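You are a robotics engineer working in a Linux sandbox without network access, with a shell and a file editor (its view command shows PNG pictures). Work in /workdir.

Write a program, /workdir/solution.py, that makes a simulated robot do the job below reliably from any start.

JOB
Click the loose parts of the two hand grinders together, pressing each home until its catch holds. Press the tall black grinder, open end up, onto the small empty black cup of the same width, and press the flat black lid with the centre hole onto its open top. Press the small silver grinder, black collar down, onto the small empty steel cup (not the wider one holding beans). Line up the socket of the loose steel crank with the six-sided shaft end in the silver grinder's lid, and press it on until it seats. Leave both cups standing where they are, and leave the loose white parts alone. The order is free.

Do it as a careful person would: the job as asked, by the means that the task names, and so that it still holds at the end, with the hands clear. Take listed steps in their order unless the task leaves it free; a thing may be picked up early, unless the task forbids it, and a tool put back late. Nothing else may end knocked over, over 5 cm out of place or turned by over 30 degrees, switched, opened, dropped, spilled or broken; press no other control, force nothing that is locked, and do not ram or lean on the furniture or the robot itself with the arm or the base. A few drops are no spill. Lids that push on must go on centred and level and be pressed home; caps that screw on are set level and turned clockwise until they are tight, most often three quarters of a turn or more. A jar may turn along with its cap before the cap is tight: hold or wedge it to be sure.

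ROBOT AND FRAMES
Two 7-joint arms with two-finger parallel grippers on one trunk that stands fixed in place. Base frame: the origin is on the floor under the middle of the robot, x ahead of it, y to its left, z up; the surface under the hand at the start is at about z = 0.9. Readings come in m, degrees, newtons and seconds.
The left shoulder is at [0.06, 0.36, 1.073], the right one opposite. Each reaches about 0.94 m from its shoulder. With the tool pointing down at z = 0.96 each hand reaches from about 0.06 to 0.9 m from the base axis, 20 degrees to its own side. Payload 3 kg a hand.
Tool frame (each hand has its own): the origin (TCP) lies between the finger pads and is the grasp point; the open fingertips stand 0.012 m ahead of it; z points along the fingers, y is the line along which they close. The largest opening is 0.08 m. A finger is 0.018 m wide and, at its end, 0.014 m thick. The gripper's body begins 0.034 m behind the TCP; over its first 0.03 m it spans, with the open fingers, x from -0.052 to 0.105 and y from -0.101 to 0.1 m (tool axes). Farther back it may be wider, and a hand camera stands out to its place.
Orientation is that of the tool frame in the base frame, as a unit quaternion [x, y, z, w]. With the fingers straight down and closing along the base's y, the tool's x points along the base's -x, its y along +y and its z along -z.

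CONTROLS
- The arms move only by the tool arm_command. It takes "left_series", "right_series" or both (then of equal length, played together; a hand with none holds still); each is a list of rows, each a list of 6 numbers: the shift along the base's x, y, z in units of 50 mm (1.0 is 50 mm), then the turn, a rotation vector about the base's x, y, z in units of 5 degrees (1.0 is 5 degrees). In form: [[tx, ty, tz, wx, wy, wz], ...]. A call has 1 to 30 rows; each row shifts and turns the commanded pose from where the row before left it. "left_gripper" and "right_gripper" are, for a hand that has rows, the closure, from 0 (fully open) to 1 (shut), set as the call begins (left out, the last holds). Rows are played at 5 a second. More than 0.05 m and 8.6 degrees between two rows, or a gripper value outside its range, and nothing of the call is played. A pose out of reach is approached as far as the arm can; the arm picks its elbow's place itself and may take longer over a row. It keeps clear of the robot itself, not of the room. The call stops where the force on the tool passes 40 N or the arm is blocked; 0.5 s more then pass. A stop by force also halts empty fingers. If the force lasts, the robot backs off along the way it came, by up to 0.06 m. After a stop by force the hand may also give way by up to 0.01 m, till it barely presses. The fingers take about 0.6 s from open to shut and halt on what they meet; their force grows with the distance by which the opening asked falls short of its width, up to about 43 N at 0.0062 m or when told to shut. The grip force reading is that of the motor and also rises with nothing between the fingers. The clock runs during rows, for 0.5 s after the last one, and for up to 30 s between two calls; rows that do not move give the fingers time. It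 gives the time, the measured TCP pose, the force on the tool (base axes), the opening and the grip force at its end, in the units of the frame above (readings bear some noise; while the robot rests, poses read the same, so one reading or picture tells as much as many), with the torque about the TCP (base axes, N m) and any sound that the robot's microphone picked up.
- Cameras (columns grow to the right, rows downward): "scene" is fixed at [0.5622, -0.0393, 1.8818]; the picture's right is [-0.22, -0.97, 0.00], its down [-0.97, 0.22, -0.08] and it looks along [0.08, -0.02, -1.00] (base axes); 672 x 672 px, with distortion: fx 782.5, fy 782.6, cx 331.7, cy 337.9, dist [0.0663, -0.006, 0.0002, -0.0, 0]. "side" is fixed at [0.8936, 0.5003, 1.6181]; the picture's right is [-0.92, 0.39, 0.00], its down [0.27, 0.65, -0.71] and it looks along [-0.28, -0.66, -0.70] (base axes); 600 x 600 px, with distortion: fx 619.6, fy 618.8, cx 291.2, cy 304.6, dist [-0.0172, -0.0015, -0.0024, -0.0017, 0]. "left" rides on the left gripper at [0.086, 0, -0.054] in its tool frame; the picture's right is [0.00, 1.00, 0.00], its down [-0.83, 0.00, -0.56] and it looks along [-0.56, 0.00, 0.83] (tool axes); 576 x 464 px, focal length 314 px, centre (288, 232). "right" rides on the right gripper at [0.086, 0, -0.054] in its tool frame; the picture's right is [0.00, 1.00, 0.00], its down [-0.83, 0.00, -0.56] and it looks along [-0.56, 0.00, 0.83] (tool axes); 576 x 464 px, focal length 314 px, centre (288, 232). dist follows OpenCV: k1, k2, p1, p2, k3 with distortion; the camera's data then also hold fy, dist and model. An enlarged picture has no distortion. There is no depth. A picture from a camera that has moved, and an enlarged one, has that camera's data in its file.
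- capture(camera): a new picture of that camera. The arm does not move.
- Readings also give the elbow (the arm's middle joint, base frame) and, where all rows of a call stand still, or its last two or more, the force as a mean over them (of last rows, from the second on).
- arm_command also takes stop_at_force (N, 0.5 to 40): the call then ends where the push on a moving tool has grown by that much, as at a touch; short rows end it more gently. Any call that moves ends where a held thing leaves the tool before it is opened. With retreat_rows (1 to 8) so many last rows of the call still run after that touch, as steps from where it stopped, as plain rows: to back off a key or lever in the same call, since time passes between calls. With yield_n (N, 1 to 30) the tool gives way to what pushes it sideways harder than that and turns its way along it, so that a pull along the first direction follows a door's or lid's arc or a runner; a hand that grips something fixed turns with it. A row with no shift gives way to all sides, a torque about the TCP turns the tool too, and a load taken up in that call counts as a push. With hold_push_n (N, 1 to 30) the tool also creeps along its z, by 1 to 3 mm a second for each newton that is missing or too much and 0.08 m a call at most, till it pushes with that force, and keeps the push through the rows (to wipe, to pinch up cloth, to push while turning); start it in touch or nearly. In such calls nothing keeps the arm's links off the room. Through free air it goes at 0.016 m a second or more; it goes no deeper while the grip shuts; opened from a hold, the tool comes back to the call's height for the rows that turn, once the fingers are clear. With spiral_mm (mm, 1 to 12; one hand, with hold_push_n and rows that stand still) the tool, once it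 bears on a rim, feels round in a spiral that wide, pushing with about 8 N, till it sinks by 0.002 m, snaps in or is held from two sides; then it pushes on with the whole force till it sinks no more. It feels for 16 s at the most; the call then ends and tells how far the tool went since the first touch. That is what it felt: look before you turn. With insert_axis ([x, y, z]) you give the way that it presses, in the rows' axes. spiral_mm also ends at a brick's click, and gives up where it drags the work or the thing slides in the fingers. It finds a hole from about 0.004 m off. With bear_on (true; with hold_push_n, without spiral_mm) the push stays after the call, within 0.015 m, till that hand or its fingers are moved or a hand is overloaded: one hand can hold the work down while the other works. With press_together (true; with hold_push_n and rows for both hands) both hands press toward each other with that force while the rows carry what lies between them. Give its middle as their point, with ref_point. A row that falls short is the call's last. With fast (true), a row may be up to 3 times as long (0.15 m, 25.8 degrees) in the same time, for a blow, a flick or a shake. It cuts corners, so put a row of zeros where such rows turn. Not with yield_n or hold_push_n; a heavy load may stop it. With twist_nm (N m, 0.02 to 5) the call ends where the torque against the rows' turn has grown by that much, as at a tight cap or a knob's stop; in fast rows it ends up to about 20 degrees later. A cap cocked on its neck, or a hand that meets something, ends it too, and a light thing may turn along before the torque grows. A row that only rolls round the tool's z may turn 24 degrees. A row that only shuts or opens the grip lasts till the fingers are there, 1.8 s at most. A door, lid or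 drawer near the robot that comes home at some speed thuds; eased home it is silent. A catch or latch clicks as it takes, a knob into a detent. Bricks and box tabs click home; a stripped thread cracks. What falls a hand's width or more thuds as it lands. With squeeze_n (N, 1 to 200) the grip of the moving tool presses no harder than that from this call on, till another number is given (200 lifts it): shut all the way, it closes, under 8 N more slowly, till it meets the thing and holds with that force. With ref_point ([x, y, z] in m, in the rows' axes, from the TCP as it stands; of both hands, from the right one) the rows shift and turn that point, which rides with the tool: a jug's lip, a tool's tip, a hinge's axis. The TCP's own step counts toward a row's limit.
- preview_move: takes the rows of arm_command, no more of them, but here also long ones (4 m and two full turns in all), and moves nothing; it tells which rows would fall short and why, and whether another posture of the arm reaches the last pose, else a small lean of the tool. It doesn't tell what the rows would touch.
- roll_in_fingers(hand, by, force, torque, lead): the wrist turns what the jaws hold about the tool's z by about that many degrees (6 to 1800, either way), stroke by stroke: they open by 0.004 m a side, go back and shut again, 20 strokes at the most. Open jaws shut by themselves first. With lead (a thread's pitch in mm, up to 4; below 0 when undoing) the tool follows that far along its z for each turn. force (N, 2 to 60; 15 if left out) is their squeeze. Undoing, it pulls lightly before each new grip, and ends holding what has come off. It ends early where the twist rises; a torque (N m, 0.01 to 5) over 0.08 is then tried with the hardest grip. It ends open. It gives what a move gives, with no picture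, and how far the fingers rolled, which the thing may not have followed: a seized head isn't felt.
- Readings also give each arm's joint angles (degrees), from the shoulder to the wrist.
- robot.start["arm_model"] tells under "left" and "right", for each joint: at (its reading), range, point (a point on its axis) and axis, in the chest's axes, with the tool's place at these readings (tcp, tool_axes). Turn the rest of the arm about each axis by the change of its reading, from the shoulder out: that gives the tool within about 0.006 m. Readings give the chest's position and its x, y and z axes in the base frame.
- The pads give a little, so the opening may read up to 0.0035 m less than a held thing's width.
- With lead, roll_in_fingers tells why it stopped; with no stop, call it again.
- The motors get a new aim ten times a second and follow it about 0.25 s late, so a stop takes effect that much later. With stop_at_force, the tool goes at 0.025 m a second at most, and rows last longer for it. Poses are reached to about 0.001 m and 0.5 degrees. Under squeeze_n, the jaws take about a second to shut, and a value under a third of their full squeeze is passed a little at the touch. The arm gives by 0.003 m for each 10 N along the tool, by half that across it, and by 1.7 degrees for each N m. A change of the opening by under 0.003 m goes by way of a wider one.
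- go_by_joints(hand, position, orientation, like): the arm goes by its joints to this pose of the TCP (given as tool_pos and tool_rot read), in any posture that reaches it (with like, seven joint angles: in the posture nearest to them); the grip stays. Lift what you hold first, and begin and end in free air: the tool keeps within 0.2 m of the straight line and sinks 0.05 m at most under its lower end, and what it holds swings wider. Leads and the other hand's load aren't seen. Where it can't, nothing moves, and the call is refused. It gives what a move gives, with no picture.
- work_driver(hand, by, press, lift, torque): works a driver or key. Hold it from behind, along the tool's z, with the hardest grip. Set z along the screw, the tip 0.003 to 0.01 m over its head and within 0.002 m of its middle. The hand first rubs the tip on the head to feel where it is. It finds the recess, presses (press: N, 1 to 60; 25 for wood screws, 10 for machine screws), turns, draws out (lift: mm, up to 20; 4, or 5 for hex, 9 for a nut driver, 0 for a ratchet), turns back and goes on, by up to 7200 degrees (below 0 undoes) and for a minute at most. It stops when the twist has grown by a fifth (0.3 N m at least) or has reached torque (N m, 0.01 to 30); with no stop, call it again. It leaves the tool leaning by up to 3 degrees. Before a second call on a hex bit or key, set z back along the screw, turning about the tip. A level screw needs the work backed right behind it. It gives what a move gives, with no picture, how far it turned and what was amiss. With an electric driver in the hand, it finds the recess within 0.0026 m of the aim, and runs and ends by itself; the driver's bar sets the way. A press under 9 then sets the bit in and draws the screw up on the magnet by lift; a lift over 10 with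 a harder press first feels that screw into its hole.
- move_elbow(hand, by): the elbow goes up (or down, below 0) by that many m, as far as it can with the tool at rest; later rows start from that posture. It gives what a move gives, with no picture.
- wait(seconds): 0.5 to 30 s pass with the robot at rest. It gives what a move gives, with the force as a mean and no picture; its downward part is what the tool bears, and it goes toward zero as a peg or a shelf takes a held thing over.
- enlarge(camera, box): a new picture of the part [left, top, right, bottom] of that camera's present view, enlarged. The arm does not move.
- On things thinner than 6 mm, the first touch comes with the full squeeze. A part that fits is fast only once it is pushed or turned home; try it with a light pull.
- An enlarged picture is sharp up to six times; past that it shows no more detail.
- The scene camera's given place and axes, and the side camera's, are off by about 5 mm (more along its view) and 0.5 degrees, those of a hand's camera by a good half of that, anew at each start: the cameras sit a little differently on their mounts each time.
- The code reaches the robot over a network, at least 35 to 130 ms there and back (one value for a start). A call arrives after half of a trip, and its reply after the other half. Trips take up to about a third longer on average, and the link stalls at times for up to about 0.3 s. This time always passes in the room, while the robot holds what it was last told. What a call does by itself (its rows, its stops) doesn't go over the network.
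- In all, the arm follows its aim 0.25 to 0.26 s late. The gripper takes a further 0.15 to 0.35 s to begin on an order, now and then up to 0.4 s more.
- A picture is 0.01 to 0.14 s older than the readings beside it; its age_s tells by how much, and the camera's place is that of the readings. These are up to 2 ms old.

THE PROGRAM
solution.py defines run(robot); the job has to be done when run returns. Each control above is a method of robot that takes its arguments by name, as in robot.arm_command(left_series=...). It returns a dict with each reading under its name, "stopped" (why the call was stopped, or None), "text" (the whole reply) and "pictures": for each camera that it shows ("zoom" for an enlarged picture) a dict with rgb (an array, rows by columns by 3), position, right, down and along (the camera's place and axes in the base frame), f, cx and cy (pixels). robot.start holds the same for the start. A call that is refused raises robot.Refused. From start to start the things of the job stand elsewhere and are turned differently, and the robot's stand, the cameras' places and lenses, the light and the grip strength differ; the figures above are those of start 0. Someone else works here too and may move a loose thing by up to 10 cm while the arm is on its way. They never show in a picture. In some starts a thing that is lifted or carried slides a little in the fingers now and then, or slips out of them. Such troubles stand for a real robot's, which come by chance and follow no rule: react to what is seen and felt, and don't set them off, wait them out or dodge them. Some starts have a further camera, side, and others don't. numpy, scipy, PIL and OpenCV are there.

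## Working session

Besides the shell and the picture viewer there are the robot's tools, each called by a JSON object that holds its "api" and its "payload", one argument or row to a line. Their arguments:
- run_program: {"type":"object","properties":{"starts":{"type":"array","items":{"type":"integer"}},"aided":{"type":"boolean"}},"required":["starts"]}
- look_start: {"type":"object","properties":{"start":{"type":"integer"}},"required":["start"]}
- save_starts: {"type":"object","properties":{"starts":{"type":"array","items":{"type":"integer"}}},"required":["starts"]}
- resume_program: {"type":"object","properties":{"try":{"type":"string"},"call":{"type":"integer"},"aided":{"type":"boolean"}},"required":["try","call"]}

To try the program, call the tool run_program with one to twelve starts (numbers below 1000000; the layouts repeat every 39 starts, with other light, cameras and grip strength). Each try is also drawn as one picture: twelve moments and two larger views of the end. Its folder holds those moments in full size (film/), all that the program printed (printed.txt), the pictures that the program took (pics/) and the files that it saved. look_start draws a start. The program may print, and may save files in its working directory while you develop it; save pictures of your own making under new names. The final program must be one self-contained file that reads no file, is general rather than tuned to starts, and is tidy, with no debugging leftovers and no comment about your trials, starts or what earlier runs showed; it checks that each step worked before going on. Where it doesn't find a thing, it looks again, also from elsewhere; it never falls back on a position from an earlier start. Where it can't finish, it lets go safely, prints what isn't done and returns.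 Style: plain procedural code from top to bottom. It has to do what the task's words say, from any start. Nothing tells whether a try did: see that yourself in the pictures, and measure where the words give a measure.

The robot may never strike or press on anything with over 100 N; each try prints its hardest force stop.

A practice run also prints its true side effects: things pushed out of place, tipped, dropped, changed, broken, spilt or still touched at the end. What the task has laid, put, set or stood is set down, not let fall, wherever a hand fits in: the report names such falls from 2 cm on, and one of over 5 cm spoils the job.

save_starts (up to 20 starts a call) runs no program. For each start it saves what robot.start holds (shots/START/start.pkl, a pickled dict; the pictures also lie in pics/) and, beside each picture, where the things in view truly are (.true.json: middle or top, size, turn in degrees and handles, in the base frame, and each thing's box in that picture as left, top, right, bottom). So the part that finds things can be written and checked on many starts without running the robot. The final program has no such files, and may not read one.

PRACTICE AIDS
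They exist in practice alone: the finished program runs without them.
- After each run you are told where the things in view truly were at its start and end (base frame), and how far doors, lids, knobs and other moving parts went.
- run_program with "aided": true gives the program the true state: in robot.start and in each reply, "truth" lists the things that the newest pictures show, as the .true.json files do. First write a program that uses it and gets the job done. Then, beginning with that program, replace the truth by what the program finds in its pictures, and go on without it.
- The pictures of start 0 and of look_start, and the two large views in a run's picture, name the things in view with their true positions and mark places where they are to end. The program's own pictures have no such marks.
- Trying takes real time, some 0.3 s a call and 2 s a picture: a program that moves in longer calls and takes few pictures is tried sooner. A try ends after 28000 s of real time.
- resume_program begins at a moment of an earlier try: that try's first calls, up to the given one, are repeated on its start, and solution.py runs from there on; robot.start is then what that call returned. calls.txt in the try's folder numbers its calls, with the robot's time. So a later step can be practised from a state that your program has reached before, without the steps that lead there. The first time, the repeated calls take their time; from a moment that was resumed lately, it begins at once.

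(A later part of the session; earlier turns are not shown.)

```bash
cd /workdir; cat final.sh; cat build.sh; wc -l src/*.py; cat lg.sh
```

```text
cat src/a_base.py src/b_see.py src/c_find.py src/d_work.py src/e_run.py | grep -v '#DBG$' > solution.py
cd /workdir/src; cat a_base.py b_see.py c_find.py d_work.py e_run.py dbg.py > ../solution.py; python3 -m pyflakes ../solution.py 2>/dev/null; python3 -c "import ast;ast.parse(open('../solution.py').read())"
   439 src/a_base.py
   455 src/b_see.py
   278 src/c_find.py
   618 src/d_work.py
    20 src/dbg.py
    78 src/e_run.py
    46 src/x_aid.py
     9 src/x_drop.py
    27 src/x_g1.py
     1 src/x_p5.py
   104 src/x_run1.py
    30 src/x_t1.py
    15 src/x_t10.py
     9 src/x_t11.py
    23 src/x_t12.py
    19 src/x_t2.py
    13 src/x_t3.py
    45 src/x_t4.py
    46 src/x_t5.py
    11 src/x_t6.py
    13 src/x_t7.py
     2 src/x_t8.py
     6 src/x_t9.py
  2307 total
# the non-motion lines of a run's print-out
grep -v '^[0-9.]* [lr] ' runs/$1/printed.txt | grep -v '^$' | grep -v '^   rim\|^SURVEY' | sed 's/array//; s/  */ /g; s/ grinder//; s/\[ /[/g' | cut -c1-${2:-150}
```

```bash
cd /workdir; sh lg.sh 064_start132 130 | tail -60; sh final.sh; wc solution.py; awk 'length>120' solution.py | wc -l; grep -n 'DBG\|dbg' solution.py | head
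```

```text
 again silver 67 [-0.3 -0.18 0. ] 0.0 0.57 0.39
FEEL crank [0.4 0.4 0. ] [0.7 0.8 10.9]
FEEL crank [0.7 -0.2 0. ] [1. 0.1 10.6]
FEEL crank [-0.3 0.6 0. ] [0. 0.5 8.4]
FEEL crank [-0.5 0.6 0. ] [-0.2 -0. 8.6]
FEEL crank [-0.5 0.6 0. ] [-0.5 0.8 10.9]
 grip crank 68 tip [-1. 0.06 0.19] turn [0.1 2.3 -0. ] 0.57 0.36 []
SLID
 again silver 69 [-0.63 -1.55 0. ] 0.0 0.49 0.15
 top silver [629.11 -11.68 1036.04 23.17] 0.263
 shaft -3.7 0.7 []
 grip crank 72 tip [-0.57 -0.1 0.07] turn [-0.2 2.6 0.2] 0.51 0.48 []
FEEL crank [0.5 -0.2 0. ] [0.4 -0.2 8.9]
FEEL crank [0.4 -0.6 0. ] [0.3 -0.4 8.7]
FEEL crank [0.4 0.3 0. ] [0.9 0.5 11.1]
FEEL crank [0.1 -0.8 0. ] [-0.1 -0.7 9. ]
FEEL crank [0.5 -0.7 0. ] [1. -0.5 10.9]
 grip crank 73 tip [-0.84 -0.09 0.12] turn [-0.2 3.6 0.1] 0.5 0.39 []
SLID
 grip crank 74 tip [0.14 -0.01 -0.02] turn [-0.1 0.1 -0. ] 0.47 0.46 []
 again silver 75 [-0.31 -0.99 0. ] 0.0 0.48 0.16
FEEL crank [-0.5 -0.6 0. ] [0.1 -0.3 10.8]
FEEL crank [-0.6 -0.5 0. ] [0. -0.1 10.8]
FEEL crank [-0.5 -0.7 0. ] [-0.2 -0.3 8.8]
FEEL crank [-0.5 -0.7 0. ] [-0.2 -1.1 6.8]
FEEL crank [-0.6 -0.6 0. ] [-0.3 -0.8 10.4]
 grip crank 76 tip [-1.34 0.07 0.21] turn [0. 5.5 -0.2] 0.5 0.13 []
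SLID
 grip crank 77 tip [-0.03 -0. 0.01] turn [-0. 0.1 -0.1] 0.58 0.56 []
 again silver 78 [-0.17 -1.24 0. ] 0.0 0.45 0.19
FEEL crank [0.4 -0.9 0. ] [1.2 -1.4 10.9]
FEEL crank [0.4 -0.9 0. ] [0.2 -1. 8.5]
FEEL crank [-0.7 -0.5 0. ] [-0. -0.8 7.2]
FEEL crank [-0.7 -0.5 0. ] [-0.8 -0.4 10.4]
FEEL crank [0.6 -0.8 0. ] [1.2 -0.6 8.3]
 grip crank 79 tip [-1.04 -0.08 -5.18] turn [-0. 4.2 0. ] 0.25 -0.06 []
setback: the crank did not go home
ERR the crank did not go home
 found lid [0.856 0.004 1.061] 0.44 0.7
 found silver [0.632 -0.012 1.036] 0.51 1.53
 lying crank 90 [700.15 -144.16 915.35] (np.float64(49.7), [-0.2, 0.0, 0.98]) 0.65 [0.65 0.64 0.64 0.36 0.26 0.26 0.25]
PLAN crank right 10 7 7 None
 top silver [629.12 -12.07 1036.04 23.15] 0.069
 shaft -5.9 0.76 []
 lying crank 94 [700.23 -143.77 915.51] (np.float64(49.6), [-0.2, 0.0, 0.98]) 0.7 [0.7 0.69 0.69]
 again crank 96 [0.22 0.78 -1.55] 0.1 0.69 0.43
 grip crank 97 tip [-0.12 0.16 -0.44] turn [-0. -0.5 0.2] 0.67 0.26 []
 grip crank 98 tip [-1. -0.02 -0.27] turn [-0. 4.5 -0.1] 0.69 0.27 []
SLID
 grip crank 99 tip [-0.14 0.04 0.05] turn [0.1 0.1 -0.1] 0.67 0.67 []
 again silver 100 [0.03 -0.44 0. ] 0.0 0.61 0.32
FEEL crank [-0. -0. 0.] [0.1 -0.8 8.7]
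FEEL crank [-0. -0.1 0. ] [0.2 -0.2 3.2]
PRESS 8 [630.9 -9.7 1050.3] 0
LEFT crank [-0.1 -0.3 3.2]
PRESS 12 [630.5 -10.8 1054.5] 1
HOME crank [-0.2 -0.8 1.5] True
the crank has clicked onto the silver
DONE crank
END set() 1 4 
 1844 11334 89938 solution.py
0
```

```bash
cd /workdir; sed -n 1,440p solution.py
```

```text
"""Click the loose parts of two hand grinders together.

Each joint is made the same way: find the things, measure the seat and the part
with a hand camera, choose a grip that is in reach and clear of the neighbours,
carry the part over, check how it sits in the fingers, feel it in, press it home.
Lengths are in metres and angles in degrees, in the base frame unless noted.
"""
import cv2
import numpy as np
from scipy import ndimage
from scipy.optimize import least_squares
from scipy.spatial import ConvexHull
from scipy.spatial.transform import Rotation

# ---------------------------------------------------------------- the robot

HANDS = ("left", "right")
SHOULDER = {"left": np.array([0.06, 0.36, 1.073]), "right": np.array([0.06, -0.36, 1.073])}
WRIST_SIGN = {"left": -1, "right": 1}   # the two wrists turn farthest in opposite senses
WRIST_RANGE = (-100, 195)               # usable heading of the tool against the arm's own
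ARM_LENGTH = 0.708                      # shoulder to wrist, a little short of stretched
UPPER_ARM = 0.3266
FOREARM = 0.3928
ELBOW_KINK = 12.1                       # how much steeper the forearm is than the line from elbow to wrist
PARKED = [0, -42, 0, 130, 0, 92, 0]     # joint angles with the elbow up and the hand drawn back
UP = np.array([0.0, 0.0, 1.0])
POINT_DOWN = np.diag([-1.0, 1.0, -1.0])
CAMERA_PLACE = np.array([0.0861, 0.0, -0.0545])
CAMERA_AXES = np.array([[0, -0.828, -0.5607], [1, 0, 0], [0, -0.5607, 0.828]])
FINGERTIP = 0.012                       # how far the fingertips stand ahead of the TCP
FINGER_WIDTH = 0.018
PALM = 0.031                            # how far behind the TCP a held thing may reach

# Balls (x, y, z, radius) in the tool frame that cover the hand, its camera and the wrist.
HAND_BALLS = np.array(
    [[0, y, z, 0.022] for y in np.linspace(-0.084, 0.084, 9) for z in (-0.052, -0.075, -0.095)]
    + [[-0.038, 0, z, 0.022] for z in (-0.055, -0.072)]
    + [[0.094, 0, -0.066, 0.021], [0.07, 0, -0.078, 0.01], [0.05, 0, -0.086, 0.01]]
    + [[0, y, -0.13, 0.03] for y in (-0.07, 0.07)]
    + [[0, 0, z, 0.05] for z in (-0.135, -0.17, -0.21)])

# ---------------------------------------------------------------- the things

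RADIUS = 0.0235                         # of both grinders, their cups and the lid
SHAFT_CORNER = 0.003                    # from the middle of the six-sided shaft end to a corner
SHAFT_DEPTH = 0.002                     # of the shaft end under the silver grinder's top

# A round thing's origin is the middle of its top, the crank's the top of its socket.
HEIGHT = {"black cup": 0.052, "steel cup": 0.052, "black grinder": 0.1225, "silver grinder": 0.1058,
          "lid": 0.013, "crank": 0.0152}
SEAT = {"black grinder": "black cup", "silver grinder": "steel cup", "lid": "black grinder", "crank": "silver grinder"}
RISE = {"black grinder": 0.0996, "silver grinder": 0.0837, "lid": 0.0095, "crank": 0.004}    # over the seat, at home
TIP = {"black grinder": 0.115, "silver grinder": 0.0985, "lid": 0.013, "crank": 0.0145}      # depth of the leading edge
WIDTH = {"black grinder": 0.0467, "silver grinder": 0.0467, "lid": 0.0457, "crank": 0.0126}  # as the shut jaws read it
HANGING = {"lid": 0.048, "crank": 0.123}   # the fingers' height over the table when it hangs clear from them

# How bright each top is against the wood.
SHADE = {"black cup": (0, 0.3), "steel cup": (0.3, 1), "lid": (0.3, 1), "silver grinder": (0.75, 9),
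         "black grinder": (0, 0.75)}

# The circles that show on each thing's top (radii) and round each part's wall (radius, depth).
TOP_RINGS = {"black cup": (0.0235, 0.0224), "steel cup": (0.0235, 0.0224), "black grinder": (0.0235, 0.0209),
             "silver grinder": (0.0233, 0.0082, 0.0058), "lid": (0.023, 0.0082, 0.0057)}
SIDE_RINGS = {"black grinder": ((RADIUS, 0.0107), (RADIUS, 0.0131), (RADIUS, 0.0992), (0.0218, 0.1148)),
              "silver grinder": ((RADIUS, 0.0073), (RADIUS, 0.0179), (RADIUS, 0.0203), (RADIUS, 0.0832),
                                 (0.0218, 0.0974)),
              "lid": ((RADIUS, 0.0066),)}
UNDER_RINGS = ((RADIUS, 0.0074), (0.0057, 0.0074), (0.0202, 0.013), (0.0183, 0.013))   # on an upturned lid

# The crank's x points to the knob and its z along the socket.
CRANK_PITCH = 11.4                      # it lies with its knob end down by so much
CAP_RADIUS = 0.00435
SOCKET_RADIUS = 0.00495
SOCKET_END = 0.014                      # where the socket's wall ends, short of its bevel
CRANK_SIDE = np.array([[-6.8, 3.5, -0.35], [-5.65, 5.45, -0.35], [0, 6.7, -0.35], [27, 5.95, -0.35],
                       [33, 5.8, 0.85], [52, 6, 7.2], [76, 7.25, 7.2]]) / 1000
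CRANK_RIDGES = np.array([[-6.75, 3.5, -2.3], [83, 5, 10.5], [83, 5, 43.5]]) / 1000   # ends of edges across it
KNOB = np.array([0.095, 0, 0.027])      # the middle of the knob, which spins
KNOB_SIZE = np.array([0.028, 0.019, 0.035])
CRANK_BALLS = np.array([[0, 0, -0.007, 0.008], [0.015, 0, -0.001, 0.007], [0.03, 0, -0.001, 0.007],
                        [0.045, 0, 0.005, 0.007], [0.06, 0, 0.006, 0.007], [0.075, 0, 0.006, 0.008],
                        [0.095, 0, 0.018, 0.017], [0.095, 0, 0.031, 0.017]])

AREA = ([0.4, -0.72], [1.1, 0.72])      # the part of the table that is searched and mapped
# Where the left hand looks at the table from: x, y, heading and lean. The right one mirrors it.
LOOKOUTS = ((0.5, 0.36, -10, -10), (0.56, 0.1, 0, -10), (0.76, 0.1, 180, -22), (0.76, 0.36, -170, -22))
# Lines of sight of a hand camera: length, angle from the tool's z towards the fingers, and angle to the side.
SIGHTS = ((0.15, 44, 0), (0.17, 34, 0), (0.2, 20, 0), (0.24, 36, 0))
LOADED_SIGHTS = ((0.17, 34, 0), (0.2, 20, 0), (0.22, 12, 0), (0.21, 25, -26), (0.21, 25, 26))
SHORT = "out of reach"                  # how a reply tells that a row fell short
TALLEST = 0.26                          # the hands start higher over the table than this
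PATIENCE = 20                           # how many setbacks are borne before giving up
FINE = 0.002                            # cell of the maps in which things are sought
COARSE = 0.006                          # cell of the map of everything else on the table

# What the program has learned so far: the last reply, the cameras' true mounts, the
# table's height, where things stand and what each hand carries.
state = {}


# ---------------------------------------------------------------- geometry

def turn(axes, angles):
    return Rotation.from_euler(axes, angles, degrees=True).as_matrix()


def angle_between(axes, other):
    return np.degrees(Rotation.from_matrix(axes @ other.T).magnitude())


def whim():
    """A small random cost that grows with the setbacks, so that what has failed is not just done again."""
    return min(state["setbacks"], 4) * state["random"].uniform()


def attitude(heading, lean):
    """Tool axes with level jaws; a positive lean points the fingers away from the camera."""
    return turn("ZY", [heading, -lean]) @ POINT_DOWN


def bearing(hand, place):
    return np.degrees(np.arctan2(place[1] - SHOULDER[hand][1], place[0] - SHOULDER[hand][0]))


def tool_angles(hand, place, axes):
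    """Heading, roll and pitch of the tool, the heading unwrapped the way the wrist can turn."""
    angles = Rotation.from_matrix(axes @ POINT_DOWN).as_euler("ZXY", degrees=True)
    ahead, sign = bearing(hand, place), WRIST_SIGN[hand]
    angles[0] = ahead + sign * ((sign * (angles[0] - ahead) + 135) % 360 - 135)
    return angles


def wrist_place(hand, place, axes):
    flange = place - 0.207 * axes[:, 2]
    out = flange - SHOULDER[hand]
    out = out - (out @ axes[:, 2]) * axes[:, 2]
    return flange - 0.088 * out / np.linalg.norm(out)


def stretch(hand, place, axes):
    return np.linalg.norm(wrist_place(hand, place, axes) - SHOULDER[hand])


def wrist_bend(hand, place, axes):
    """How far the tool points under or beside the forearm's line; the wrist must not bend back past straight."""
    wrist = wrist_place(hand, place, axes) - SHOULDER[hand]
    length, ahead = np.linalg.norm(wrist), wrist * [1, 1, 0] / np.linalg.norm(wrist[:2])
    pitch = (np.arccos((length ** 2 + FOREARM ** 2 - UPPER_ARM ** 2) / (2 * length * FOREARM))
             - np.arcsin(wrist[2] / length) + np.radians(ELBOW_KINK))
    return 0.5 * abs(axes[:, 2] @ np.cross(UP, ahead)) - axes[:, 2] @ (np.sin(pitch) * ahead + np.cos(pitch) * UP)


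def in_reach(hand, place, axes):
    for other, spot, other_axes in state["unreached"]:
        if other == hand and np.linalg.norm(spot - place) < 0.06 and np.trace(axes.T @ other_axes) > 2.88:
            return False
    twist = WRIST_SIGN[hand] * (tool_angles(hand, place, axes)[0] - bearing(hand, place))
    return (WRIST_RANGE[0] <= twist <= WRIST_RANGE[1] and 0.25 < stretch(hand, place, axes) < ARM_LENGTH
            and wrist_bend(hand, place, axes) > 0.12)


def circle(centre, radius, count=120):
    angle = np.arange(count) * 2 * np.pi / count
    return np.asarray(centre) + radius * np.stack([np.cos(angle), np.sin(angle), 0 * angle], -1)


def placed(balls, place, axes):
    return np.c_[place + balls[:, :3] @ axes.T, balls[:, 3]]


# ---------------------------------------------------------------- keeping clear

def balls_of(name):
    """Balls (x, y, z, radius) in a thing's own frame that cover it."""
    if name == "crank":
        return CRANK_BALLS
    if name == "lid":
        return np.c_[circle(-0.006 * UP, 0.015, 8), np.full(8, 0.009)]
    return np.array([[0, 0, -depth, 0.025] for depth in np.linspace(0.015, HEIGHT[name] - 0.02, 6)])


def is_fallen(name):
    return state["things"][name]["axes"][2, 2] < 0.5


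def is_propped(name, axes):
    """Whether a grinder with these axes neither stands nor lies, but leans on something."""
    return "grinder" in name and 0.1 < axes[2, 2] < 0.995


def middle_of(name):
    return (balls_of(name)[:, :3].min(0) + balls_of(name)[:, :3].max(0)) / 2


def from_edge(places):
    """How far inside the table's outline the places are."""
    return -(places[..., :2] @ state["outline"][:, :2].T + state["outline"][:, 2]).max(-1)


def obstacles(without=()):
    """The things of the job as upright columns (x, y, radius, top)."""
    columns = [np.zeros((0, 4))]
    for name, thing in state["things"].items():
        if name in without:
            continue
        if name == "crank" or is_fallen(name) or is_propped(name, thing["axes"]):
            balls = placed(balls_of(name), thing["place"], thing["axes"])
            columns.append(np.c_[balls[:, :2], balls[:, 3], balls[:, 2] + balls[:, 3]])
        else:
            columns.append([[*thing["place"][:2], RADIUS, thing["place"][2] + 0.007]])
    return np.vstack(columns)


def gaps_to(columns, balls):
    """Each ball's distance from the columns and from everything else that stands on the table."""
    cells = ((balls[:, :3] - [*AREA[0], state["table"]]) / COARSE).T[::-1]
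    others = ndimage.map_coordinates(state["room"], cells, order=1, mode="nearest")
    aside = np.linalg.norm(balls[:, None, :2] - columns[:, :2], axis=2) - columns[:, 2]
    above = balls[:, None, 2] - columns[:, 3]
    things = np.hypot(np.maximum(aside, 0), np.maximum(above, 0)).min(1, initial=1)
    return np.minimum(things, others) - balls[:, 3]


def clearance(hand, place, axes, columns, opening=0.08, load=None):
    """Least distance of the hand, the forearm and the load (balls, tool frame) from the things."""
    fingers = np.array([[0, side * (opening / 2 + out), z, 0.011]
                        for side in (-1, 1) for out, z in ((0.006, 0.004), (0.012, -0.01), (0.019, -0.025))])
    wrist = wrist_place(hand, place, axes)
    back = SHOULDER[hand] + 0.25 * UP - wrist
    bulge = 0.075 * WRIST_SIGN[hand] * np.cross(place - 0.207 * axes[:, 2] - wrist, axes[:, 2]) / 0.088
    forearm = [[*(wrist + aside + back * along / np.linalg.norm(back)), 0.07]
               for along in (0, 0.07, 0.14, 0.21) for aside in (0, bulge)]
    body = np.vstack([placed(HAND_BALLS, place, axes), forearm])
    loose = placed(fingers if load is None else np.vstack([fingers, load]), place, axes)
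    over_table = (body[:, 2] - body[:, 3]).min() - state["table"]
    return min(over_table, gaps_to(columns, np.vstack([body, loose])).min())


# ---------------------------------------------------------------- moving

def tool_pose(hand):
    reply = state["reply"]
    return np.array(reply[hand + "_tool_pos"]), Rotation.from_quat(reply[hand + "_tool_rot"]).as_matrix()


def opening_of(hand):
    return state["reply"][hand + "_finger_gap"]


def listen(reply):
    state["clicks"] += "snap" in reply["text"] or "click" in reply["text"]


def play(robot, hand, rows, **options):
    """Play rows of [shift, turn] and keep track of the pose commanded; return why they were stopped, if so."""
    rows = np.array(rows, float)
    for part in np.split(rows, range(30, len(rows), 30)):
        reply = robot.arm_command(**{hand + "_series": (part / [0.05, 0.05, 0.05, 5, 5, 5]).tolist()}, **options)
        state["reply"], stopped = reply, reply["stopped"] or (SHORT if SHORT in reply["text"] else None)
        listen(reply)
        place, axes = state["aim"][hand]
        for row in part:
            place, axes = place + row[:3], Rotation.from_rotvec(row[3:], degrees=True).as_matrix() @ axes
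        state["aim"][hand] = place, axes
        if stopped or "hold_push_n" in options:
            touched = not stopped or "changed by" in stopped
            state["aim"][hand] = tool_pose(hand)[0], axes if touched else tool_pose(hand)[1]
        if stopped:
            return stopped
    return None


def poses_along(hand, corners, step, twist):
    """Poses along straight lines through the corner poses, the first corner left out."""
    poses = []
    for (place, axes), (next_place, next_axes) in zip(corners, corners[1:]):
        angles, next_angles = tool_angles(hand, place, axes), tool_angles(hand, next_place, next_axes)
        count = int(max(np.linalg.norm(next_place - place) / step, np.linalg.norm(next_angles - angles) / twist)) + 1
        for share in np.arange(1, count + 1) / count:
            poses.append((place + share * (next_place - place),
                          turn("ZXY", angles + share * (next_angles - angles)) @ POINT_DOWN))
    return poses


def move(robot, hand, corners, step=0.035):
    """Move along straight lines through the corner poses; the last row is short, so that it ends true."""
    last, rows = state["aim"][hand], []
    for pose in poses_along(hand, [last] + corners, step, 7.5):
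        rows.append(np.r_[pose[0] - last[0], Rotation.from_matrix(pose[1] @ last[1].T).as_rotvec(degrees=True)])
        last = pose
    stopped = play(robot, hand, rows[:-1] + [0.85 * rows[-1], 0.15 * rows[-1], np.zeros(6)])
    place, axes = state["aim"][hand]
    state["aim"][hand] = place + 0.4 * (tool_pose(hand)[0] - place), axes
    return stopped


def lift(robot, hand, height):
    place, axes = state["aim"][hand]
    move(robot, hand, [(place + height * UP, axes)], step=0.01)


def lower(robot, hand, way, force, step=0.002):
    """Go straight down till the push has grown by the force; say whether it has."""
    count = int(way / step) + 1
    return bool(play(robot, hand, [[0, 0, -way / count, 0, 0, 0]] * count, stop_at_force=force))


def creep(robot, hand, way):
    """Sink with a light push till the tool bears on something; say whether it does within the way."""
    top = tool_pose(hand)[0][2]
    while tool_pose(hand)[0][2] > top - way:
        height = tool_pose(hand)[0][2]
        play(robot, hand, [np.zeros(6)] * 6, hold_push_n=3, insert_axis=[0, 0, -1])
        check_load(hand)
        if height - tool_pose(hand)[0][2] < 0.004:
            return True
    return False


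def settle(robot, hand, place, axes, point=np.zeros(3)):
    """Go to the pose, again and again, till a point of the tool truly stands over its place."""
    move(robot, hand, [(place, axes)], step=0.01)
    for _ in range(7):
        now, now_axes = tool_pose(hand)
        aim = place + (axes - now_axes) @ point
        if np.linalg.norm((now - aim)[:2]) < 0.0004 and abs(now[2] - aim[2]) < 0.0015:
            return
        move(robot, hand, [(aim + 0.003 * UP, axes), (aim, axes)], step=0.01)


def set_jaws(robot, hand, opening, squeeze=200):
    closure = float(np.clip(1 - opening / 0.08, 0, 1))
    play(robot, hand, [np.zeros(6)] * 4, squeeze_n=squeeze, **{hand + "_gripper": closure})


def within_reach(hand, place, axes):
    """The place, drawn towards the shoulder as far as the arm's length asks."""
    inward = (SHOULDER[hand] - place) * [1, 1, 0]
    for _ in range(40):
        if stretch(hand, place, axes) < ARM_LENGTH:
            break
        place = place + 0.005 * inward / np.linalg.norm(inward)
    return place


def route(hand, place, axes):
    """Corner poses of the lowest way to the pose: straight up, across in free air and straight down."""
    held = state["held"][hand]
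    columns, load = obstacles(), held["balls"] if held else None
    start, goal, ways = state["aim"][hand], (place, axes), []
    for height in [0, *(state["table"] + np.arange(0.1, 0.41, 0.03))]:
        up, down = ((np.r_[end[0][:2], max(end[0][2], height)], end[1]) for end in (start, goal))
        legs = [[(within_reach(hand, *pose), pose[1]) for pose in poses_along(hand, leg, 0.02, 7)]
                for leg in ([start, up], [up, down], [down, goal])]
        across = legs[0][-1:] + legs[1]
        room = min(clearance(hand, *pose, columns, opening_of(hand), load) for pose in across)
        if held:
            room = min(room, *((placed(load, *pose) @ [0, 0, 1, -1]).min() - state["table"] for pose in across))
        ways.append((room, sum(legs, [])))
        if room > 0.025:
            break
    return thinned(hand, start, max(ways, key=lambda way: way[0])[1])


def thinned(hand, start, poses):
    """Drop the poses that lie on the straight line between their neighbours."""
    points = np.array([np.r_[place, tool_angles(hand, place, axes) * 0.003] for place, axes in [start] + poses])
    bends = np.linalg.norm(np.diff(points, 2, axis=0), axis=1) > 0.0005
    return [pose for pose, bend in zip(poses, bends) if bend] + poses[-1:]


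def travel(robot, hand, place, axes, exact=True):
    """Go to a pose over the things on the table; raises if the hand does not get there, and remembers that."""
    for _ in range(2):
        stopped = move(robot, hand, route(hand, place, axes), step=0.02 if state["held"][hand] else 0.035)
        check_load(hand)
        if stopped not in (None, SHORT):
            raise RuntimeError(f"the {hand} hand was stopped on its way: {stopped}")
        now, now_axes = tool_pose(hand)
        if np.linalg.norm(now - place) < 0.005 and angle_between(now_axes, axes) < 2:
            return
        state["aim"][hand] = now, now_axes
    state["unreached"].append((hand, place, axes))
    if exact:
        raise RuntimeError(f"the {hand} hand did not reach its place")


def skim(robot, hand, place):
    """Carry the load low towards the place as far as the way is free; say whether it has gone anywhere."""
    (start, axes), columns, free = state["aim"][hand], obstacles(), []
    for pose in poses_along(hand, [(start, axes), (np.r_[place[:2], start[2]], axes)], 0.01, 7):
        room = clearance(hand, *pose, columns, opening_of(hand), state["held"][hand]["balls"])
        if room < 0.03 or not in_reach(hand, *pose):
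            break
        free.append(pose)
    if len(free) > 2:
        move(robot, hand, free[-1:], step=0.015)
        check_load(hand)
    return len(free) > 2


def check_load(hand):
    held = state["held"][hand]
    if held and opening_of(hand) < held["width"] - 0.006:
        state["held"][hand], seat = None, state["things"].get(SEAT[held["name"]])
        if held["name"] != "crank" and seat and np.linalg.norm((tool_pose(hand)[0] - seat["place"])[:2]) < 0.07:
            state["lost over seat"] = hand, held["name"], held["clicks"]
        raise RuntimeError(f"the {held['name']} slipped out of the fingers")


def rise(robot, hand):
    """Go straight up over everything that may stand on the table; a wrist that is at its end is eased first."""
    height = state["table"] + TALLEST
    for _ in range(6):
        place, axes = state["aim"][hand] = tool_pose(hand)
        if place[2] >= height:
            return
        line = poses_along(hand, [(place, axes), (np.r_[place[:2], height + 0.03], axes)], 0.02, 7)
        if move(robot, hand, [(within_reach(hand, *pose), axes) for pose in line]) == SHORT:
            place, axes = tool_pose(hand)
            eased = turn("ZXY", tool_angles(hand, place, axes) * [1, 0.5, 0.5]) @ POINT_DOWN
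            move(robot, hand, [(place + 0.005 * UP, eased)])


def park(robot, hand):
    """Bring the empty hand back to where it hides nothing and is out of the other one's way, its elbow up."""
    place, axes = np.array([0.38, SHOULDER[hand][1], state["table"] + 0.35]), attitude(0, 0)
    if np.linalg.norm(tool_pose(hand)[0] - place) > 0.01:
        travel(robot, hand, place, axes, exact=False)
    if np.linalg.norm(tool_pose(hand)[0] - place) < 0.02 and abs(state["reply"][hand + "_joint angles"][2]) < 70:
        return
    rise(robot, hand)
    if tool_pose(hand)[0][2] < state["table"] + TALLEST:
        raise RuntimeError(f"the {hand} hand cannot rise")
    state["reply"] = robot.go_by_joints(hand=hand, position=place.tolist(), like=PARKED,
                                        orientation=Rotation.from_matrix(axes).as_quat().tolist())
    state["aim"][hand], state["unreached"] = tool_pose(hand), []


# ---------------------------------------------------------------- pictures
```

```bash
cd /workdir; sed -n 440,900p solution.py
```

```text
# ---------------------------------------------------------------- pictures

def mounted(view, mount):
    """Place and axes of the camera of a view; a hand camera's follow from the tool and its mount."""
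    if view["hand"] is None:
        return view["position"], np.array([view["right"], view["down"], view["along"]]).T
    place, axes = view["tool"]
    tilt = Rotation.from_rotvec(mount[3:]).as_matrix()
    return place + axes @ (CAMERA_PLACE + mount[:3]), axes @ tilt @ CAMERA_AXES


def camera_of(view):
    return mounted(view, state["mount"].get(view["hand"]))


def project(view, points):
    """Pixels (column, row) at which the points show; those behind the camera land far outside."""
    place, axes = camera_of(view)
    local = (np.asarray(points) - place) @ axes
    flat = local[..., :2] / np.maximum(local[..., 2:], 1e-4)
    if view.get("dist") is not None:
        square = np.minimum((flat ** 2).sum(-1, keepdims=True), 1)
        flat = flat * (1 + view["dist"][0] * square + view["dist"][1] * square ** 2)
    return flat * [view["f"], view.get("fy", view["f"])] + [view["cx"] - 0.5, view["cy"] - 0.5]


def onto_plane(view, pixels, height, camera=None):
    """Where the sight lines through the pixels of a hand camera meet a level plane."""
    place, axes = camera or camera_of(view)
    flat = (pixels - [view["cx"] - 0.5, view["cy"] - 0.5]) / view["f"]
    rays = np.c_[flat, np.ones(len(flat))] @ axes.T
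    return place + rays * (height - place[2]) / rays[:, 2:]


def as_view(reply, picture, hand):
    listen(reply)
    view = dict(picture, hand=hand, tool=tool_pose(hand) if hand else None)
    return with_maps(view)


def with_maps(view):
    """Add brightness, greyness (high on steel, below zero on wood) and woodiness to a view."""
    red, green, blue = cv2.split(cv2.GaussianBlur(view["rgb"].astype(np.float32), (0, 0), 0.8))
    view["light"] = (red + green + blue) / 3
    view["grey"] = blue - 0.55 * red
    view["wood"] = (red - blue) / (red + 25)
    view["edges"] = edge_field(view["rgb"])
    return view


def capture(robot, camera):
    reply = robot.capture(camera=camera)
    return as_view(reply, reply["pictures"][camera], camera if camera in HANDS else None)


def close_up(robot, hand, points, margin):
    """An enlarged picture from the hand's camera that takes in the points and a margin round them."""
    points = (np.reshape(points, (-1, 1, 3)) + margin * np.vstack([np.eye(3), -np.eye(3)])).reshape(-1, 3)
    plain = dict(state["lens"][hand], hand=hand, tool=tool_pose(hand))
    size = np.array(plain["rgb"].shape[1::-1], float)
    pixels = np.clip(project(plain, points), 0, size)
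    half = size / 2 * np.clip((np.ptp(pixels, axis=0) / size).max(), 1 / 6, 0.95)
    middle = np.clip((pixels.min(0) + pixels.max(0)) / 2, half, size - half)
    reply = robot.enlarge(camera=hand, box=[float(edge) for edge in np.r_[middle - half, middle + half]])
    return as_view(reply, reply["pictures"]["zoom"], hand)


def close_up_of(robot, hand, outline, place, axes, margin):
    """An enlarged picture of a thing that is thought to have that pose."""
    eye = (camera_of({"hand": hand, "tool": tool_pose(hand)})[0] - place) @ axes
    return close_up(robot, hand, place + outline(eye)[:, 0] @ axes.T, margin)


def sample(image, pixels):
    """The image's values at the pixels, NaN outside of it."""
    return ndimage.map_coordinates(image, [pixels[..., 1], pixels[..., 0]], order=1, cval=np.nan)


def edges_across(view, image, points, outward, span):
    """Per point, the pixel within span along outward where the image falls most, and that fall."""
    start = project(view, points)
    way = project(view, points + 0.0005 * outward) - start
    scale = np.linalg.norm(way, axis=1, keepdims=True) / 0.0005
    reach = np.clip(span * scale, 2.5, 100)
    steps = np.arange(-reach.max() - 3, reach.max() + 3, 0.25)
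    lines = start[:, None] + steps[:, None] * (way / scale / 0.0005)[:, None]
    fall = -4 * np.nan_to_num(ndimage.gaussian_filter1d(sample(image, lines), 3, axis=1, order=1))
    fall[np.abs(steps) > reach] = 0
    best = fall.argmax(1)
    return lines[np.arange(len(best)), best], fall.max(1)


# ---------------------------------------------------------------- fitting outlines

def edge_field(rgb):
    """Per pixel, twice the angle of the edge there as a vector, of length near 1 on any clear edge."""
    image = cv2.GaussianBlur(np.sqrt(rgb.astype(np.float32) + 10), (0, 0), 0.9)
    field = -((cv2.Sobel(image, cv2.CV_32F, 1, 0) + 1j * cv2.Sobel(image, cv2.CV_32F, 0, 1)) ** 2).sum(2)
    strength = np.abs(field)
    floor = 8 * np.median(strength) + 0.5
    field = field / np.sqrt((strength + floor) * (cv2.dilate(strength, np.ones((5, 5))) + floor))
    return np.dstack([field.real, field.imag]).astype(np.float32)


def ring_edges(radius, height, count=48, eye=None):
    """Edges (point, direction) round the z axis; with an eye, those on the wall that it faces."""
    outward = circle([0, 0, 0], 1, count)
    edges = np.stack([radius * outward + height * UP, np.cross(UP, outward)], 1)
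    return edges if eye is None else edges[outward @ eye > radius + 0.15 * np.linalg.norm(eye[:2])]


def line_edges(corners, step):
    """Edges (point, direction) along straight lines through the corners."""
    edges = []
    for start, end in zip(np.array(corners), np.array(corners[1:])):
        length = np.linalg.norm(end - start)
        count = max(1, round(length / step))
        edges += [[start + (end - start) * (index + 0.5) / count, (end - start) / length] for index in range(count)]
    return np.array(edges)


def wall_edges(radius, low, high, eye, step=0.004):
    """The two straight outlines of a round wall, as the eye sees them."""
    ahead, aside = np.arctan2(eye[1], eye[0]), np.arccos(radius / max(np.linalg.norm(eye[:2]), radius))
    feet = [radius * np.array([np.cos(angle), np.sin(angle), 0]) for angle in (ahead - aside, ahead + aside)]
    return np.vstack([line_edges([foot + low * UP, foot + high * UP], step) for foot in feet])


def top_edges(name):
    return np.vstack([ring_edges(radius, 0, 40) for radius in TOP_RINGS[name]])


def hexagon_edges(eye):
    """The shaft's end, with a corner on the x axis."""
    return line_edges(circle([0, 0, 0], SHAFT_CORNER, 6)[[0, 1, 2, 3, 4, 5, 0]], 0.0007)


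def crank_profile(eye):
    """The crank's edges for an eye beside it."""
    near = np.vstack([CRANK_SIDE[2:], [0.1, 0.0071, 0.0073]]) * [1, np.sign(eye[1]), 1]
    edges = [line_edges(near, 0.004), line_edges(near - 0.0022 * UP, 0.004),
             wall_edges(SOCKET_RADIUS, -SOCKET_END, -0.004, eye, 0.002),
             ring_edges(SOCKET_RADIUS, -SOCKET_END, 18, eye)]
    length, _, height = KNOB_SIZE / 2
    knob = [wall_edges(length, 0.002 - height, height - 0.002, eye - KNOB, 0.003)]
    knob += [line_edges([[x, near[0, 1], end] for x in (0.004 - length, length - 0.004)], 0.003)
             for end in (-height, height)]
    return np.vstack(edges + [np.vstack(knob) + [KNOB, np.zeros(3)]])


def crank_edges(eye):
    if eye[2] < 0.65 * abs(eye[1]) and abs(eye[1]) > 0.5 * abs(eye[0] - 0.05):
        return crank_profile(eye)
    sides = np.vstack([(CRANK_SIDE * [1, -1, 1])[::-1], CRANK_SIDE])
    edges = [ring_edges(CAP_RADIUS, 0, 40), line_edges(sides[5:-5], 0.001), line_edges(sides[:6], 0.003),
             line_edges(sides[-6:], 0.003)]
    if eye[2] < -1.4 * eye[0]:   # from behind, the socket shows under the head, and from lower still the knob's ends
        edges += [wall_edges(SOCKET_RADIUS, 0.0005 - SOCKET_END, -0.0085, eye, 0.0007),
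                  ring_edges(SOCKET_RADIUS, -SOCKET_END, 48, eye)]
        edges += [line_edges([end * [1, -1, 1], end], 0.001) for end in CRANK_RIDGES[:1 + 2 * (eye[2] < -0.3 * eye[0])]]
    edges = np.vstack(edges)
    sight = (edges[:, 0] - eye) / np.linalg.norm(edges[:, 0] - eye, axis=1, keepdims=True)
    return edges[np.abs((sight * edges[:, 1]).sum(1)) < 0.98]


def edges_of(name, eye):
    """The edges that the eye sees of a thing, in the thing's frame."""
    if name == "crank":
        return crank_edges(eye)
    if name == "lid" and eye[2] < 0:
        return np.vstack([ring_edges(radius, -depth) for radius, depth in UNDER_RINGS])
    edges = [ring_edges(radius, -depth, 64, eye) for radius, depth in SIDE_RINGS.get(name, ())]
    if "grinder" in name:
        return np.vstack(edges + [wall_edges(RADIUS, -RISE[name], -0.03, eye), ring_edges(RADIUS, 0, 64, eye)])
    return np.vstack(edges + [top_edges(name)])


def edge_scores(view, field, edges, places, axes):
    """For each pose, how well the edges lie on edges of the picture, from -1 to 1."""
    points, ways = (edges[:, part] @ axes.transpose(0, 2, 1) for part in (0, 1))
    pixels = project(view, places[:, None] + points)
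    way = (project(view, places[:, None] + points + 0.0005 * ways) - pixels) @ [1, 1j]
    way = (way / (np.abs(way) + 1e-9)) ** 2
    seen = cv2.remap(field, np.clip(pixels, -9, 9999).astype(np.float32), None, cv2.INTER_LINEAR)
    return (seen[..., 0] * way.real + seen[..., 1] * way.imag).mean(1)


def fit_outline(views, outline, place, axes, spread, frame=np.eye(3)):
    """The pose at which the outline fits the views best, its score, and the score of the pose given.

    outline(eye) gives a thing's edges in its own frame. The search covers spread: three
    shifts and three turns about the thing's origin, both in the axes of the frame.
    """
    random, spread = np.random.default_rng(0), np.array(spread, float)
    eyes = [(camera_of(view)[0] - place) @ axes for view in views]
    outlines = [outline(eye) for eye in eyes]
    fields = {blur: [cv2.GaussianBlur(view["edges"], (0, 0), 0.3 + blur * view["f"] / np.linalg.norm(eye))
                     for view, eye in zip(views, eyes)] for blur in (0.0008, 0.0004, 0.0002, 0.0)}

    def poses(trials):
        change = trials * spread
        turns = Rotation.from_rotvec(change[:, 3:] @ frame.T, degrees=True).as_matrix()
        return place + change[:, :3] @ frame.T, turns @ axes

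    def worth(trials, blur):
        scores = np.mean([edge_scores(*one, *poses(trials)) for one in zip(views, fields[blur], outlines)], 0)
        return scores * (1 - 0.01 * (trials ** 2).sum(1))

    def refined(trials):
        for blur in np.repeat(list(fields), 5):
            best = trials[np.argsort(-worth(trials, blur))[:20]]
            first, second, third = best[random.integers(0, len(best), (3, 150))]
            noise = random.normal(0, 1, (150, 6)) * (0.002 + 20 * blur) * random.uniform(0, 2, (150, 1))
            trials = np.vstack([best, first + 0.7 * (second - third) + noise * (spread > 0)])
        return best[0]

    found = [np.zeros(6), refined(random.normal(0, 0.05, (200, 6)) * (spread > 0))]
    trials = random.uniform(-1, 1, (5000, 6)) * (spread > 0)
    trials[3000:] *= random.choice([0.07, 1], (2000, 6))
    trials = trials[np.argsort(-worth(trials, max(fields)))]
    while len(found) < 6 and len(trials):
        near = np.linalg.norm((trials - trials[0]) * spread / np.repeat([0.0025, 6], 3), axis=1) < 1
        found.append(refined(trials[near]))
        trials = trials[~near]
    scores = worth(np.array(found), 0.0)
    places, turns = poses(np.array(found))
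    return places[scores.argmax()], turns[scores.argmax()], scores.max(), scores[0]


# ---------------------------------------------------------------- measuring round tops

def trace_rim(view, name, guess, search):
    """Pixels on the outline of the round top that is within search of the guess, or None."""
    place = fit_outline([view], lambda eye: top_edges(name), guess, np.eye(3), [search, search, 0, 0, 0, 0])[0]
    fit = np.r_[place[:2], RADIUS]
    outward = circle([0, 0, 0], 1)
    for span in (0.0018, 0.001, 0.0006):
        pixels, fall = edges_across(view, view["grey"], np.r_[fit[:2], guess[2]] + fit[2] * outward, outward, span)
        flat = onto_plane(view, pixels, guess[2])[:, :2]

        def misses(fit):
            return (np.linalg.norm(flat - fit[:2], axis=1) - fit[2]) * (fall > 1.5)

        fit = least_squares(misses, fit, loss="cauchy", f_scale=0.0001, x_scale=0.001).x
        if np.abs(fit - [*place[:2], RADIUS]).max() > 0.005:
            return None
    good = (fall > 1.5) & (np.abs(misses(fit)) < 0.0002)
    return pixels[good] if good.mean() > 0.55 and abs(fit[2] - RADIUS) < 0.0018 else None


def rim_misses(traces, rim, mount=None):
    """How far the traced pixels lie off a level circle (x, y, z, radius), as the cameras see it."""
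    misses = []
    for view, pixels in traces:
        camera = camera_of(view) if mount is None else mounted(view, mount)
        out = onto_plane(view, pixels, rim[2], camera) - rim[:3]
        sight = (rim[:3] - camera[0]) / np.linalg.norm(rim[:3] - camera[0])
        away = np.linalg.norm(out, axis=1)
        misses.append((away - rim[3]) * np.sqrt(1 - (out @ sight / away) ** 2) / np.sqrt(len(pixels)))
    return np.concatenate(misses)


def viewpoints(hand, spot, size=0):
    """Tool poses, in reach and in free air, from which the camera sees past the fingers to a thing of that size."""
    columns, held, found = obstacles(), state["held"][hand], []
    for distance, angle, aside in LOADED_SIGHTS if held else SIGHTS:
        sight = turn("xy", [aside, -angle])[:, 2]
        if distance * np.radians(56 - angle) < size or (held and hides(held["balls"], sight)):
            continue
        for axes in [attitude(bearing(hand, spot) + heading, lean)
                     for heading in range(-180, 180, 20) for lean in range(-45, 31, 15)]:
            along = axes @ sight
            place = spot - distance * along - axes @ CAMERA_PLACE
            if -along[2] < 0.6 or not in_reach(hand, place, axes):
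                continue
            line = np.c_[spot + 0.01 * UP - np.linspace(0.05 + size, distance, 8)[:, None] * along, np.full(8, 0.024)]
            load = placed(held["balls"], place, axes) if held else np.zeros((0, 4))
            if (clearance(hand, place, axes, columns, load=held and held["balls"]) > 0.02
                    and gaps_to(columns, line).min() > 0 and (load[:, 2] - load[:, 3] > state["table"] + 0.02).all()):
                found.append({"pose": (place, axes), "sight": along, "distance": distance, "angle": angle,
                              "slant": np.degrees(np.arccos(min(1, -along[2]))),
                              "heading": tool_angles(hand, place, axes)[0]})
    return found


def hides(balls, sight):
    """Whether the balls, in the tool frame, cover what the hand's camera sees in that direction."""
    centres = balls[:, :3] - CAMERA_PLACE
    distances = np.linalg.norm(centres, axis=1)
    return (np.arccos(centres @ sight / distances) < balls[:, 3] / distances + 0.13).any()


def best_viewpoints(hand, spot, heading, size=0):
    """A steep viewpoint, and a second one from another side near the heading the hand will need."""
    found = viewpoints(hand, spot, size)
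    if not found:
        raise RuntimeError("no viewpoint is in reach")
    first = min(found, key=lambda one: (one["slant"] + 200 * one["distance"] + 0.05 * abs(one["heading"] - heading)
                                        + 5 * whim()))

    def cost(one):
        apart = np.degrees(np.arccos(np.clip(one["sight"] @ first["sight"], -1, 1)))
        return (3 * max(0, 28 - apart) + 0.5 * one["slant"] + 200 * one["distance"]
                + 0.3 * abs(one["heading"] - heading) + 5 * whim())

    return [first, min(found, key=cost)]


def look_at_rim(robot, hand, name, viewpoint, guess, search):
    travel(robot, hand, *viewpoint["pose"], exact=False)
    view = close_up(robot, hand, circle(guess, RADIUS, 12), search + 0.004)
    pixels = trace_rim(view, name, guess, search)
    if pixels is None:
        return None
    flat = onto_plane(view, pixels, guess[2])
    fit = least_squares(lambda fit: np.linalg.norm(flat[:, :2] - fit[:2], axis=1) - fit[2],
                        np.r_[guess[:2], RADIUS], x_scale=0.001).x
    guess[:2] = fit[:2]
    return view, pixels


def doubt(name, complaint):
    """Forget a thing's place, so that the next search prefers another; return the error to raise."""
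    state["doubts"].append((name, state["things"].pop(name)["place"]))
    return RuntimeError(f"the {name} {complaint}")


def bare_tops():
    """The round things whose tops show."""
    hidden = [SEAT[part] for part in SEAT.keys() - state["loose"] - {"crank"}]
    return [name for name in SHADE if name not in hidden]


def standing_height(name):
    """How high over the table a thing's origin is, be it loose or home on its seat."""
    return standing_height(SEAT[name]) + RISE[name] if name in SEAT.keys() - state["loose"] else HEIGHT[name]


def measure_top(robot, hand, name, heading):
    """Measure the middle of a thing's round top from two sides; raises if it is not there."""
    thing = state["things"][name]
    guess, traces = thing["place"].copy(), []
    for viewpoint in best_viewpoints(hand, guess, heading):
        traces.append(look_at_rim(robot, hand, name, viewpoint, guess, 0.004 if traces else 0.015))
        if traces[-1] is None:
            raise doubt(name, "is not where it was seen")
    fit = least_squares(lambda rim: rim_misses(traces, rim), np.r_[guess, RADIUS], x_scale=0.001)
    if np.linalg.norm(fit.fun) > 0.0006 or abs(fit.x[3] - RADIUS) > 0.0008 or abs(fit.x[2] - guess[2]) > 0.003:
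        raise doubt(name, "does not look as it should")
    state["tables"].append(fit.x[2] - standing_height(name))
    state["table"] = np.median(state["tables"])
    thing["place"] = np.r_[fit.x[:2], state["table"] + standing_height(name)]
    return [view for view, _ in traces]


def measure_shaft(views):
    """Find how the six-sided shaft end in the silver grinder's lid is turned."""
    thing = state["things"]["silver grinder"]
    _, thing["axes"], score, _ = fit_outline(views, hexagon_edges, thing["place"] - SHAFT_DEPTH * UP, np.eye(3),
                                             [0.0005, 0.0005, 0, 0, 0, 31])
    if score < 0.3:
        raise RuntimeError("the shaft end does not show clearly")


def two_views(robot, hand, points, heading):
    """Enlarged pictures of the points and their surroundings from two sides."""
    views = []
    for viewpoint in best_viewpoints(hand, points.mean(0), heading, 0.05):
        travel(robot, hand, *viewpoint["pose"], exact=False)
        views.append(close_up(robot, hand, points, 0.035))
    return views


def spots_of(name, poses):
    """Points all over the room that the part takes up in these poses."""
    return np.vstack([placed(balls_of(name), *pose)[:, :3] for pose in poses])


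def measure_lying(robot, hand, name, guesses, heading):
    """Look from two sides at a part that may lie or lean in about one of these poses; note its pose if it does."""
    def outline(eye):
        return edges_of(name, eye)

    views = two_views(robot, hand, spots_of(name, guesses), heading)
    leaning, fits = is_propped(name, guesses[0][1]), []
    for place, axes in guesses:
        if leaning:
            frame = np.array([np.cross(axes[:, 1], UP), axes[:, 1], UP]).T
            fits.append(fit_outline(views, outline, place, axes, [0.02, 0.02, 0.008, 0, 10, 22], frame))
        for shift in () if leaning else (-0.015, 0, 0.015):
            ahead = shift * axes[:, 0 if name == "crank" else 2] * [1, 1, 0]
            fits.append(fit_outline(views, outline, place + ahead, axes, [0.012, 0.012, 0, 0, 0, 12]))
    place, axes, _, _ = max(fits, key=lambda fit: fit[2])
    place, axes, score, _ = fit_outline(views, outline, place, axes, [0.002, 0.002, 0.002, 2 * leaning, 2 * leaning, 1])
    if leaning:
        axes = turn("ZY", np.degrees([np.arctan2(axes[1, 2], axes[0, 2]), np.arccos(min(axes[2, 2], 1))]))
    if score > 0.42:
        state["things"][name] = {"place": place, "axes": axes}
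    return score > 0.42


def leaning_poses(name, spot):
    """Poses of a grinder with the edge of its foot on the table and its upper part over the spot."""
    poses = []
    for axes in [turn("ZY", [heading, tilt]) for tilt in (20, 40, 60, 80) for heading in range(0, 360, 45)]:
        top = axes @ [-0.018, 0, HEIGHT[name]]
        poses.append((np.r_[spot[:2] + 0.3 * HEIGHT[name] * axes[:2, 2], state["table"] + top[2]], axes))
    return poses


def calibrate(robot, hand):
    """Find how the camera truly sits on the hand, from views all round a thing's round top."""
    if hand in state["calibrated"]:
        return
    options = {name: [one for one in viewpoints(hand, state["things"][name]["place"]) if one["slant"] < 46]
               for name in bare_tops() if name in state["things"] and state["things"][name]["axes"][2, 2] > 0.995
               and name not in state["loose"] & {"lid"} and (name != SEAT["crank"] or "crank" in state["loose"])}
    name = max(options, key=lambda name: len(options[name]) * (1 + 0.3 * whim()), default=None)
    if name is None or len(options[name]) < 7:
        raise RuntimeError("no round top can be seen from all sides")
    guess, found = state["things"][name]["place"].copy(), options[name]
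    traits = np.array([np.r_[one["pose"][1].ravel(), one["angle"] / 30, one["distance"] / 0.1] for one in found])
    chosen = [0]
    while len(chosen) < 7:
        chosen.append(np.linalg.norm(traits[:, None] - traits[chosen], axis=2).min(1).argmax())
    traces = []
    for viewpoint in sorted((found[index] for index in chosen), key=lambda one: WRIST_SIGN[hand] * one["heading"]):
        traces.append(look_at_rim(robot, hand, name, viewpoint, guess, 0.012 if any(traces) else 0.02))
        if traces.count(None) > 1:
            raise doubt(name, "is not where it was seen")
    traces = [one for one in traces if one]
    weights = np.repeat([0.0001 / 0.003, 0.0001 / 0.005], 3)
    fit = least_squares(lambda x: np.r_[rim_misses(traces, x[:4], x[4:]), x[4:] * weights],
                        np.r_[guess, RADIUS, np.zeros(6)], x_scale=0.001)
    if np.linalg.norm(fit.fun) > 0.0007 or abs(fit.x[3] - RADIUS) > 0.0008:
        raise RuntimeError(f"the views of the {name} do not agree")
    state["mount"][hand] = fit.x[4:]
    state["calibrated"].add(hand)
    state["things"][name]["place"] = fit.x[:3]


def level_grid(low, high, height, cell):
    """Points on a level plane; x grows along the columns and y down the rows."""
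    x, y = np.meshgrid(np.arange(low[0], high[0], cell), np.arange(low[1], high[1], cell))
    return np.stack([x, y, np.full_like(x, height)], -1)


# ---------------------------------------------------------------- searching the table

def lay(view, image, cells):
    """What the image shows at each cell of a grid; zero where it is out of view."""
    return cv2.remap(image, np.clip(project(view, cells), -9, 9999).astype(np.float32), None, cv2.INTER_LINEAR)


def disc(radius):
    reach = np.arange(-int(radius), int(radius) + 1)
    return (np.hypot(*np.meshgrid(reach, reach)) <= radius).astype(np.uint8)


def slack(view):
    """How far from its true place a thing on the table may show in the view."""
```

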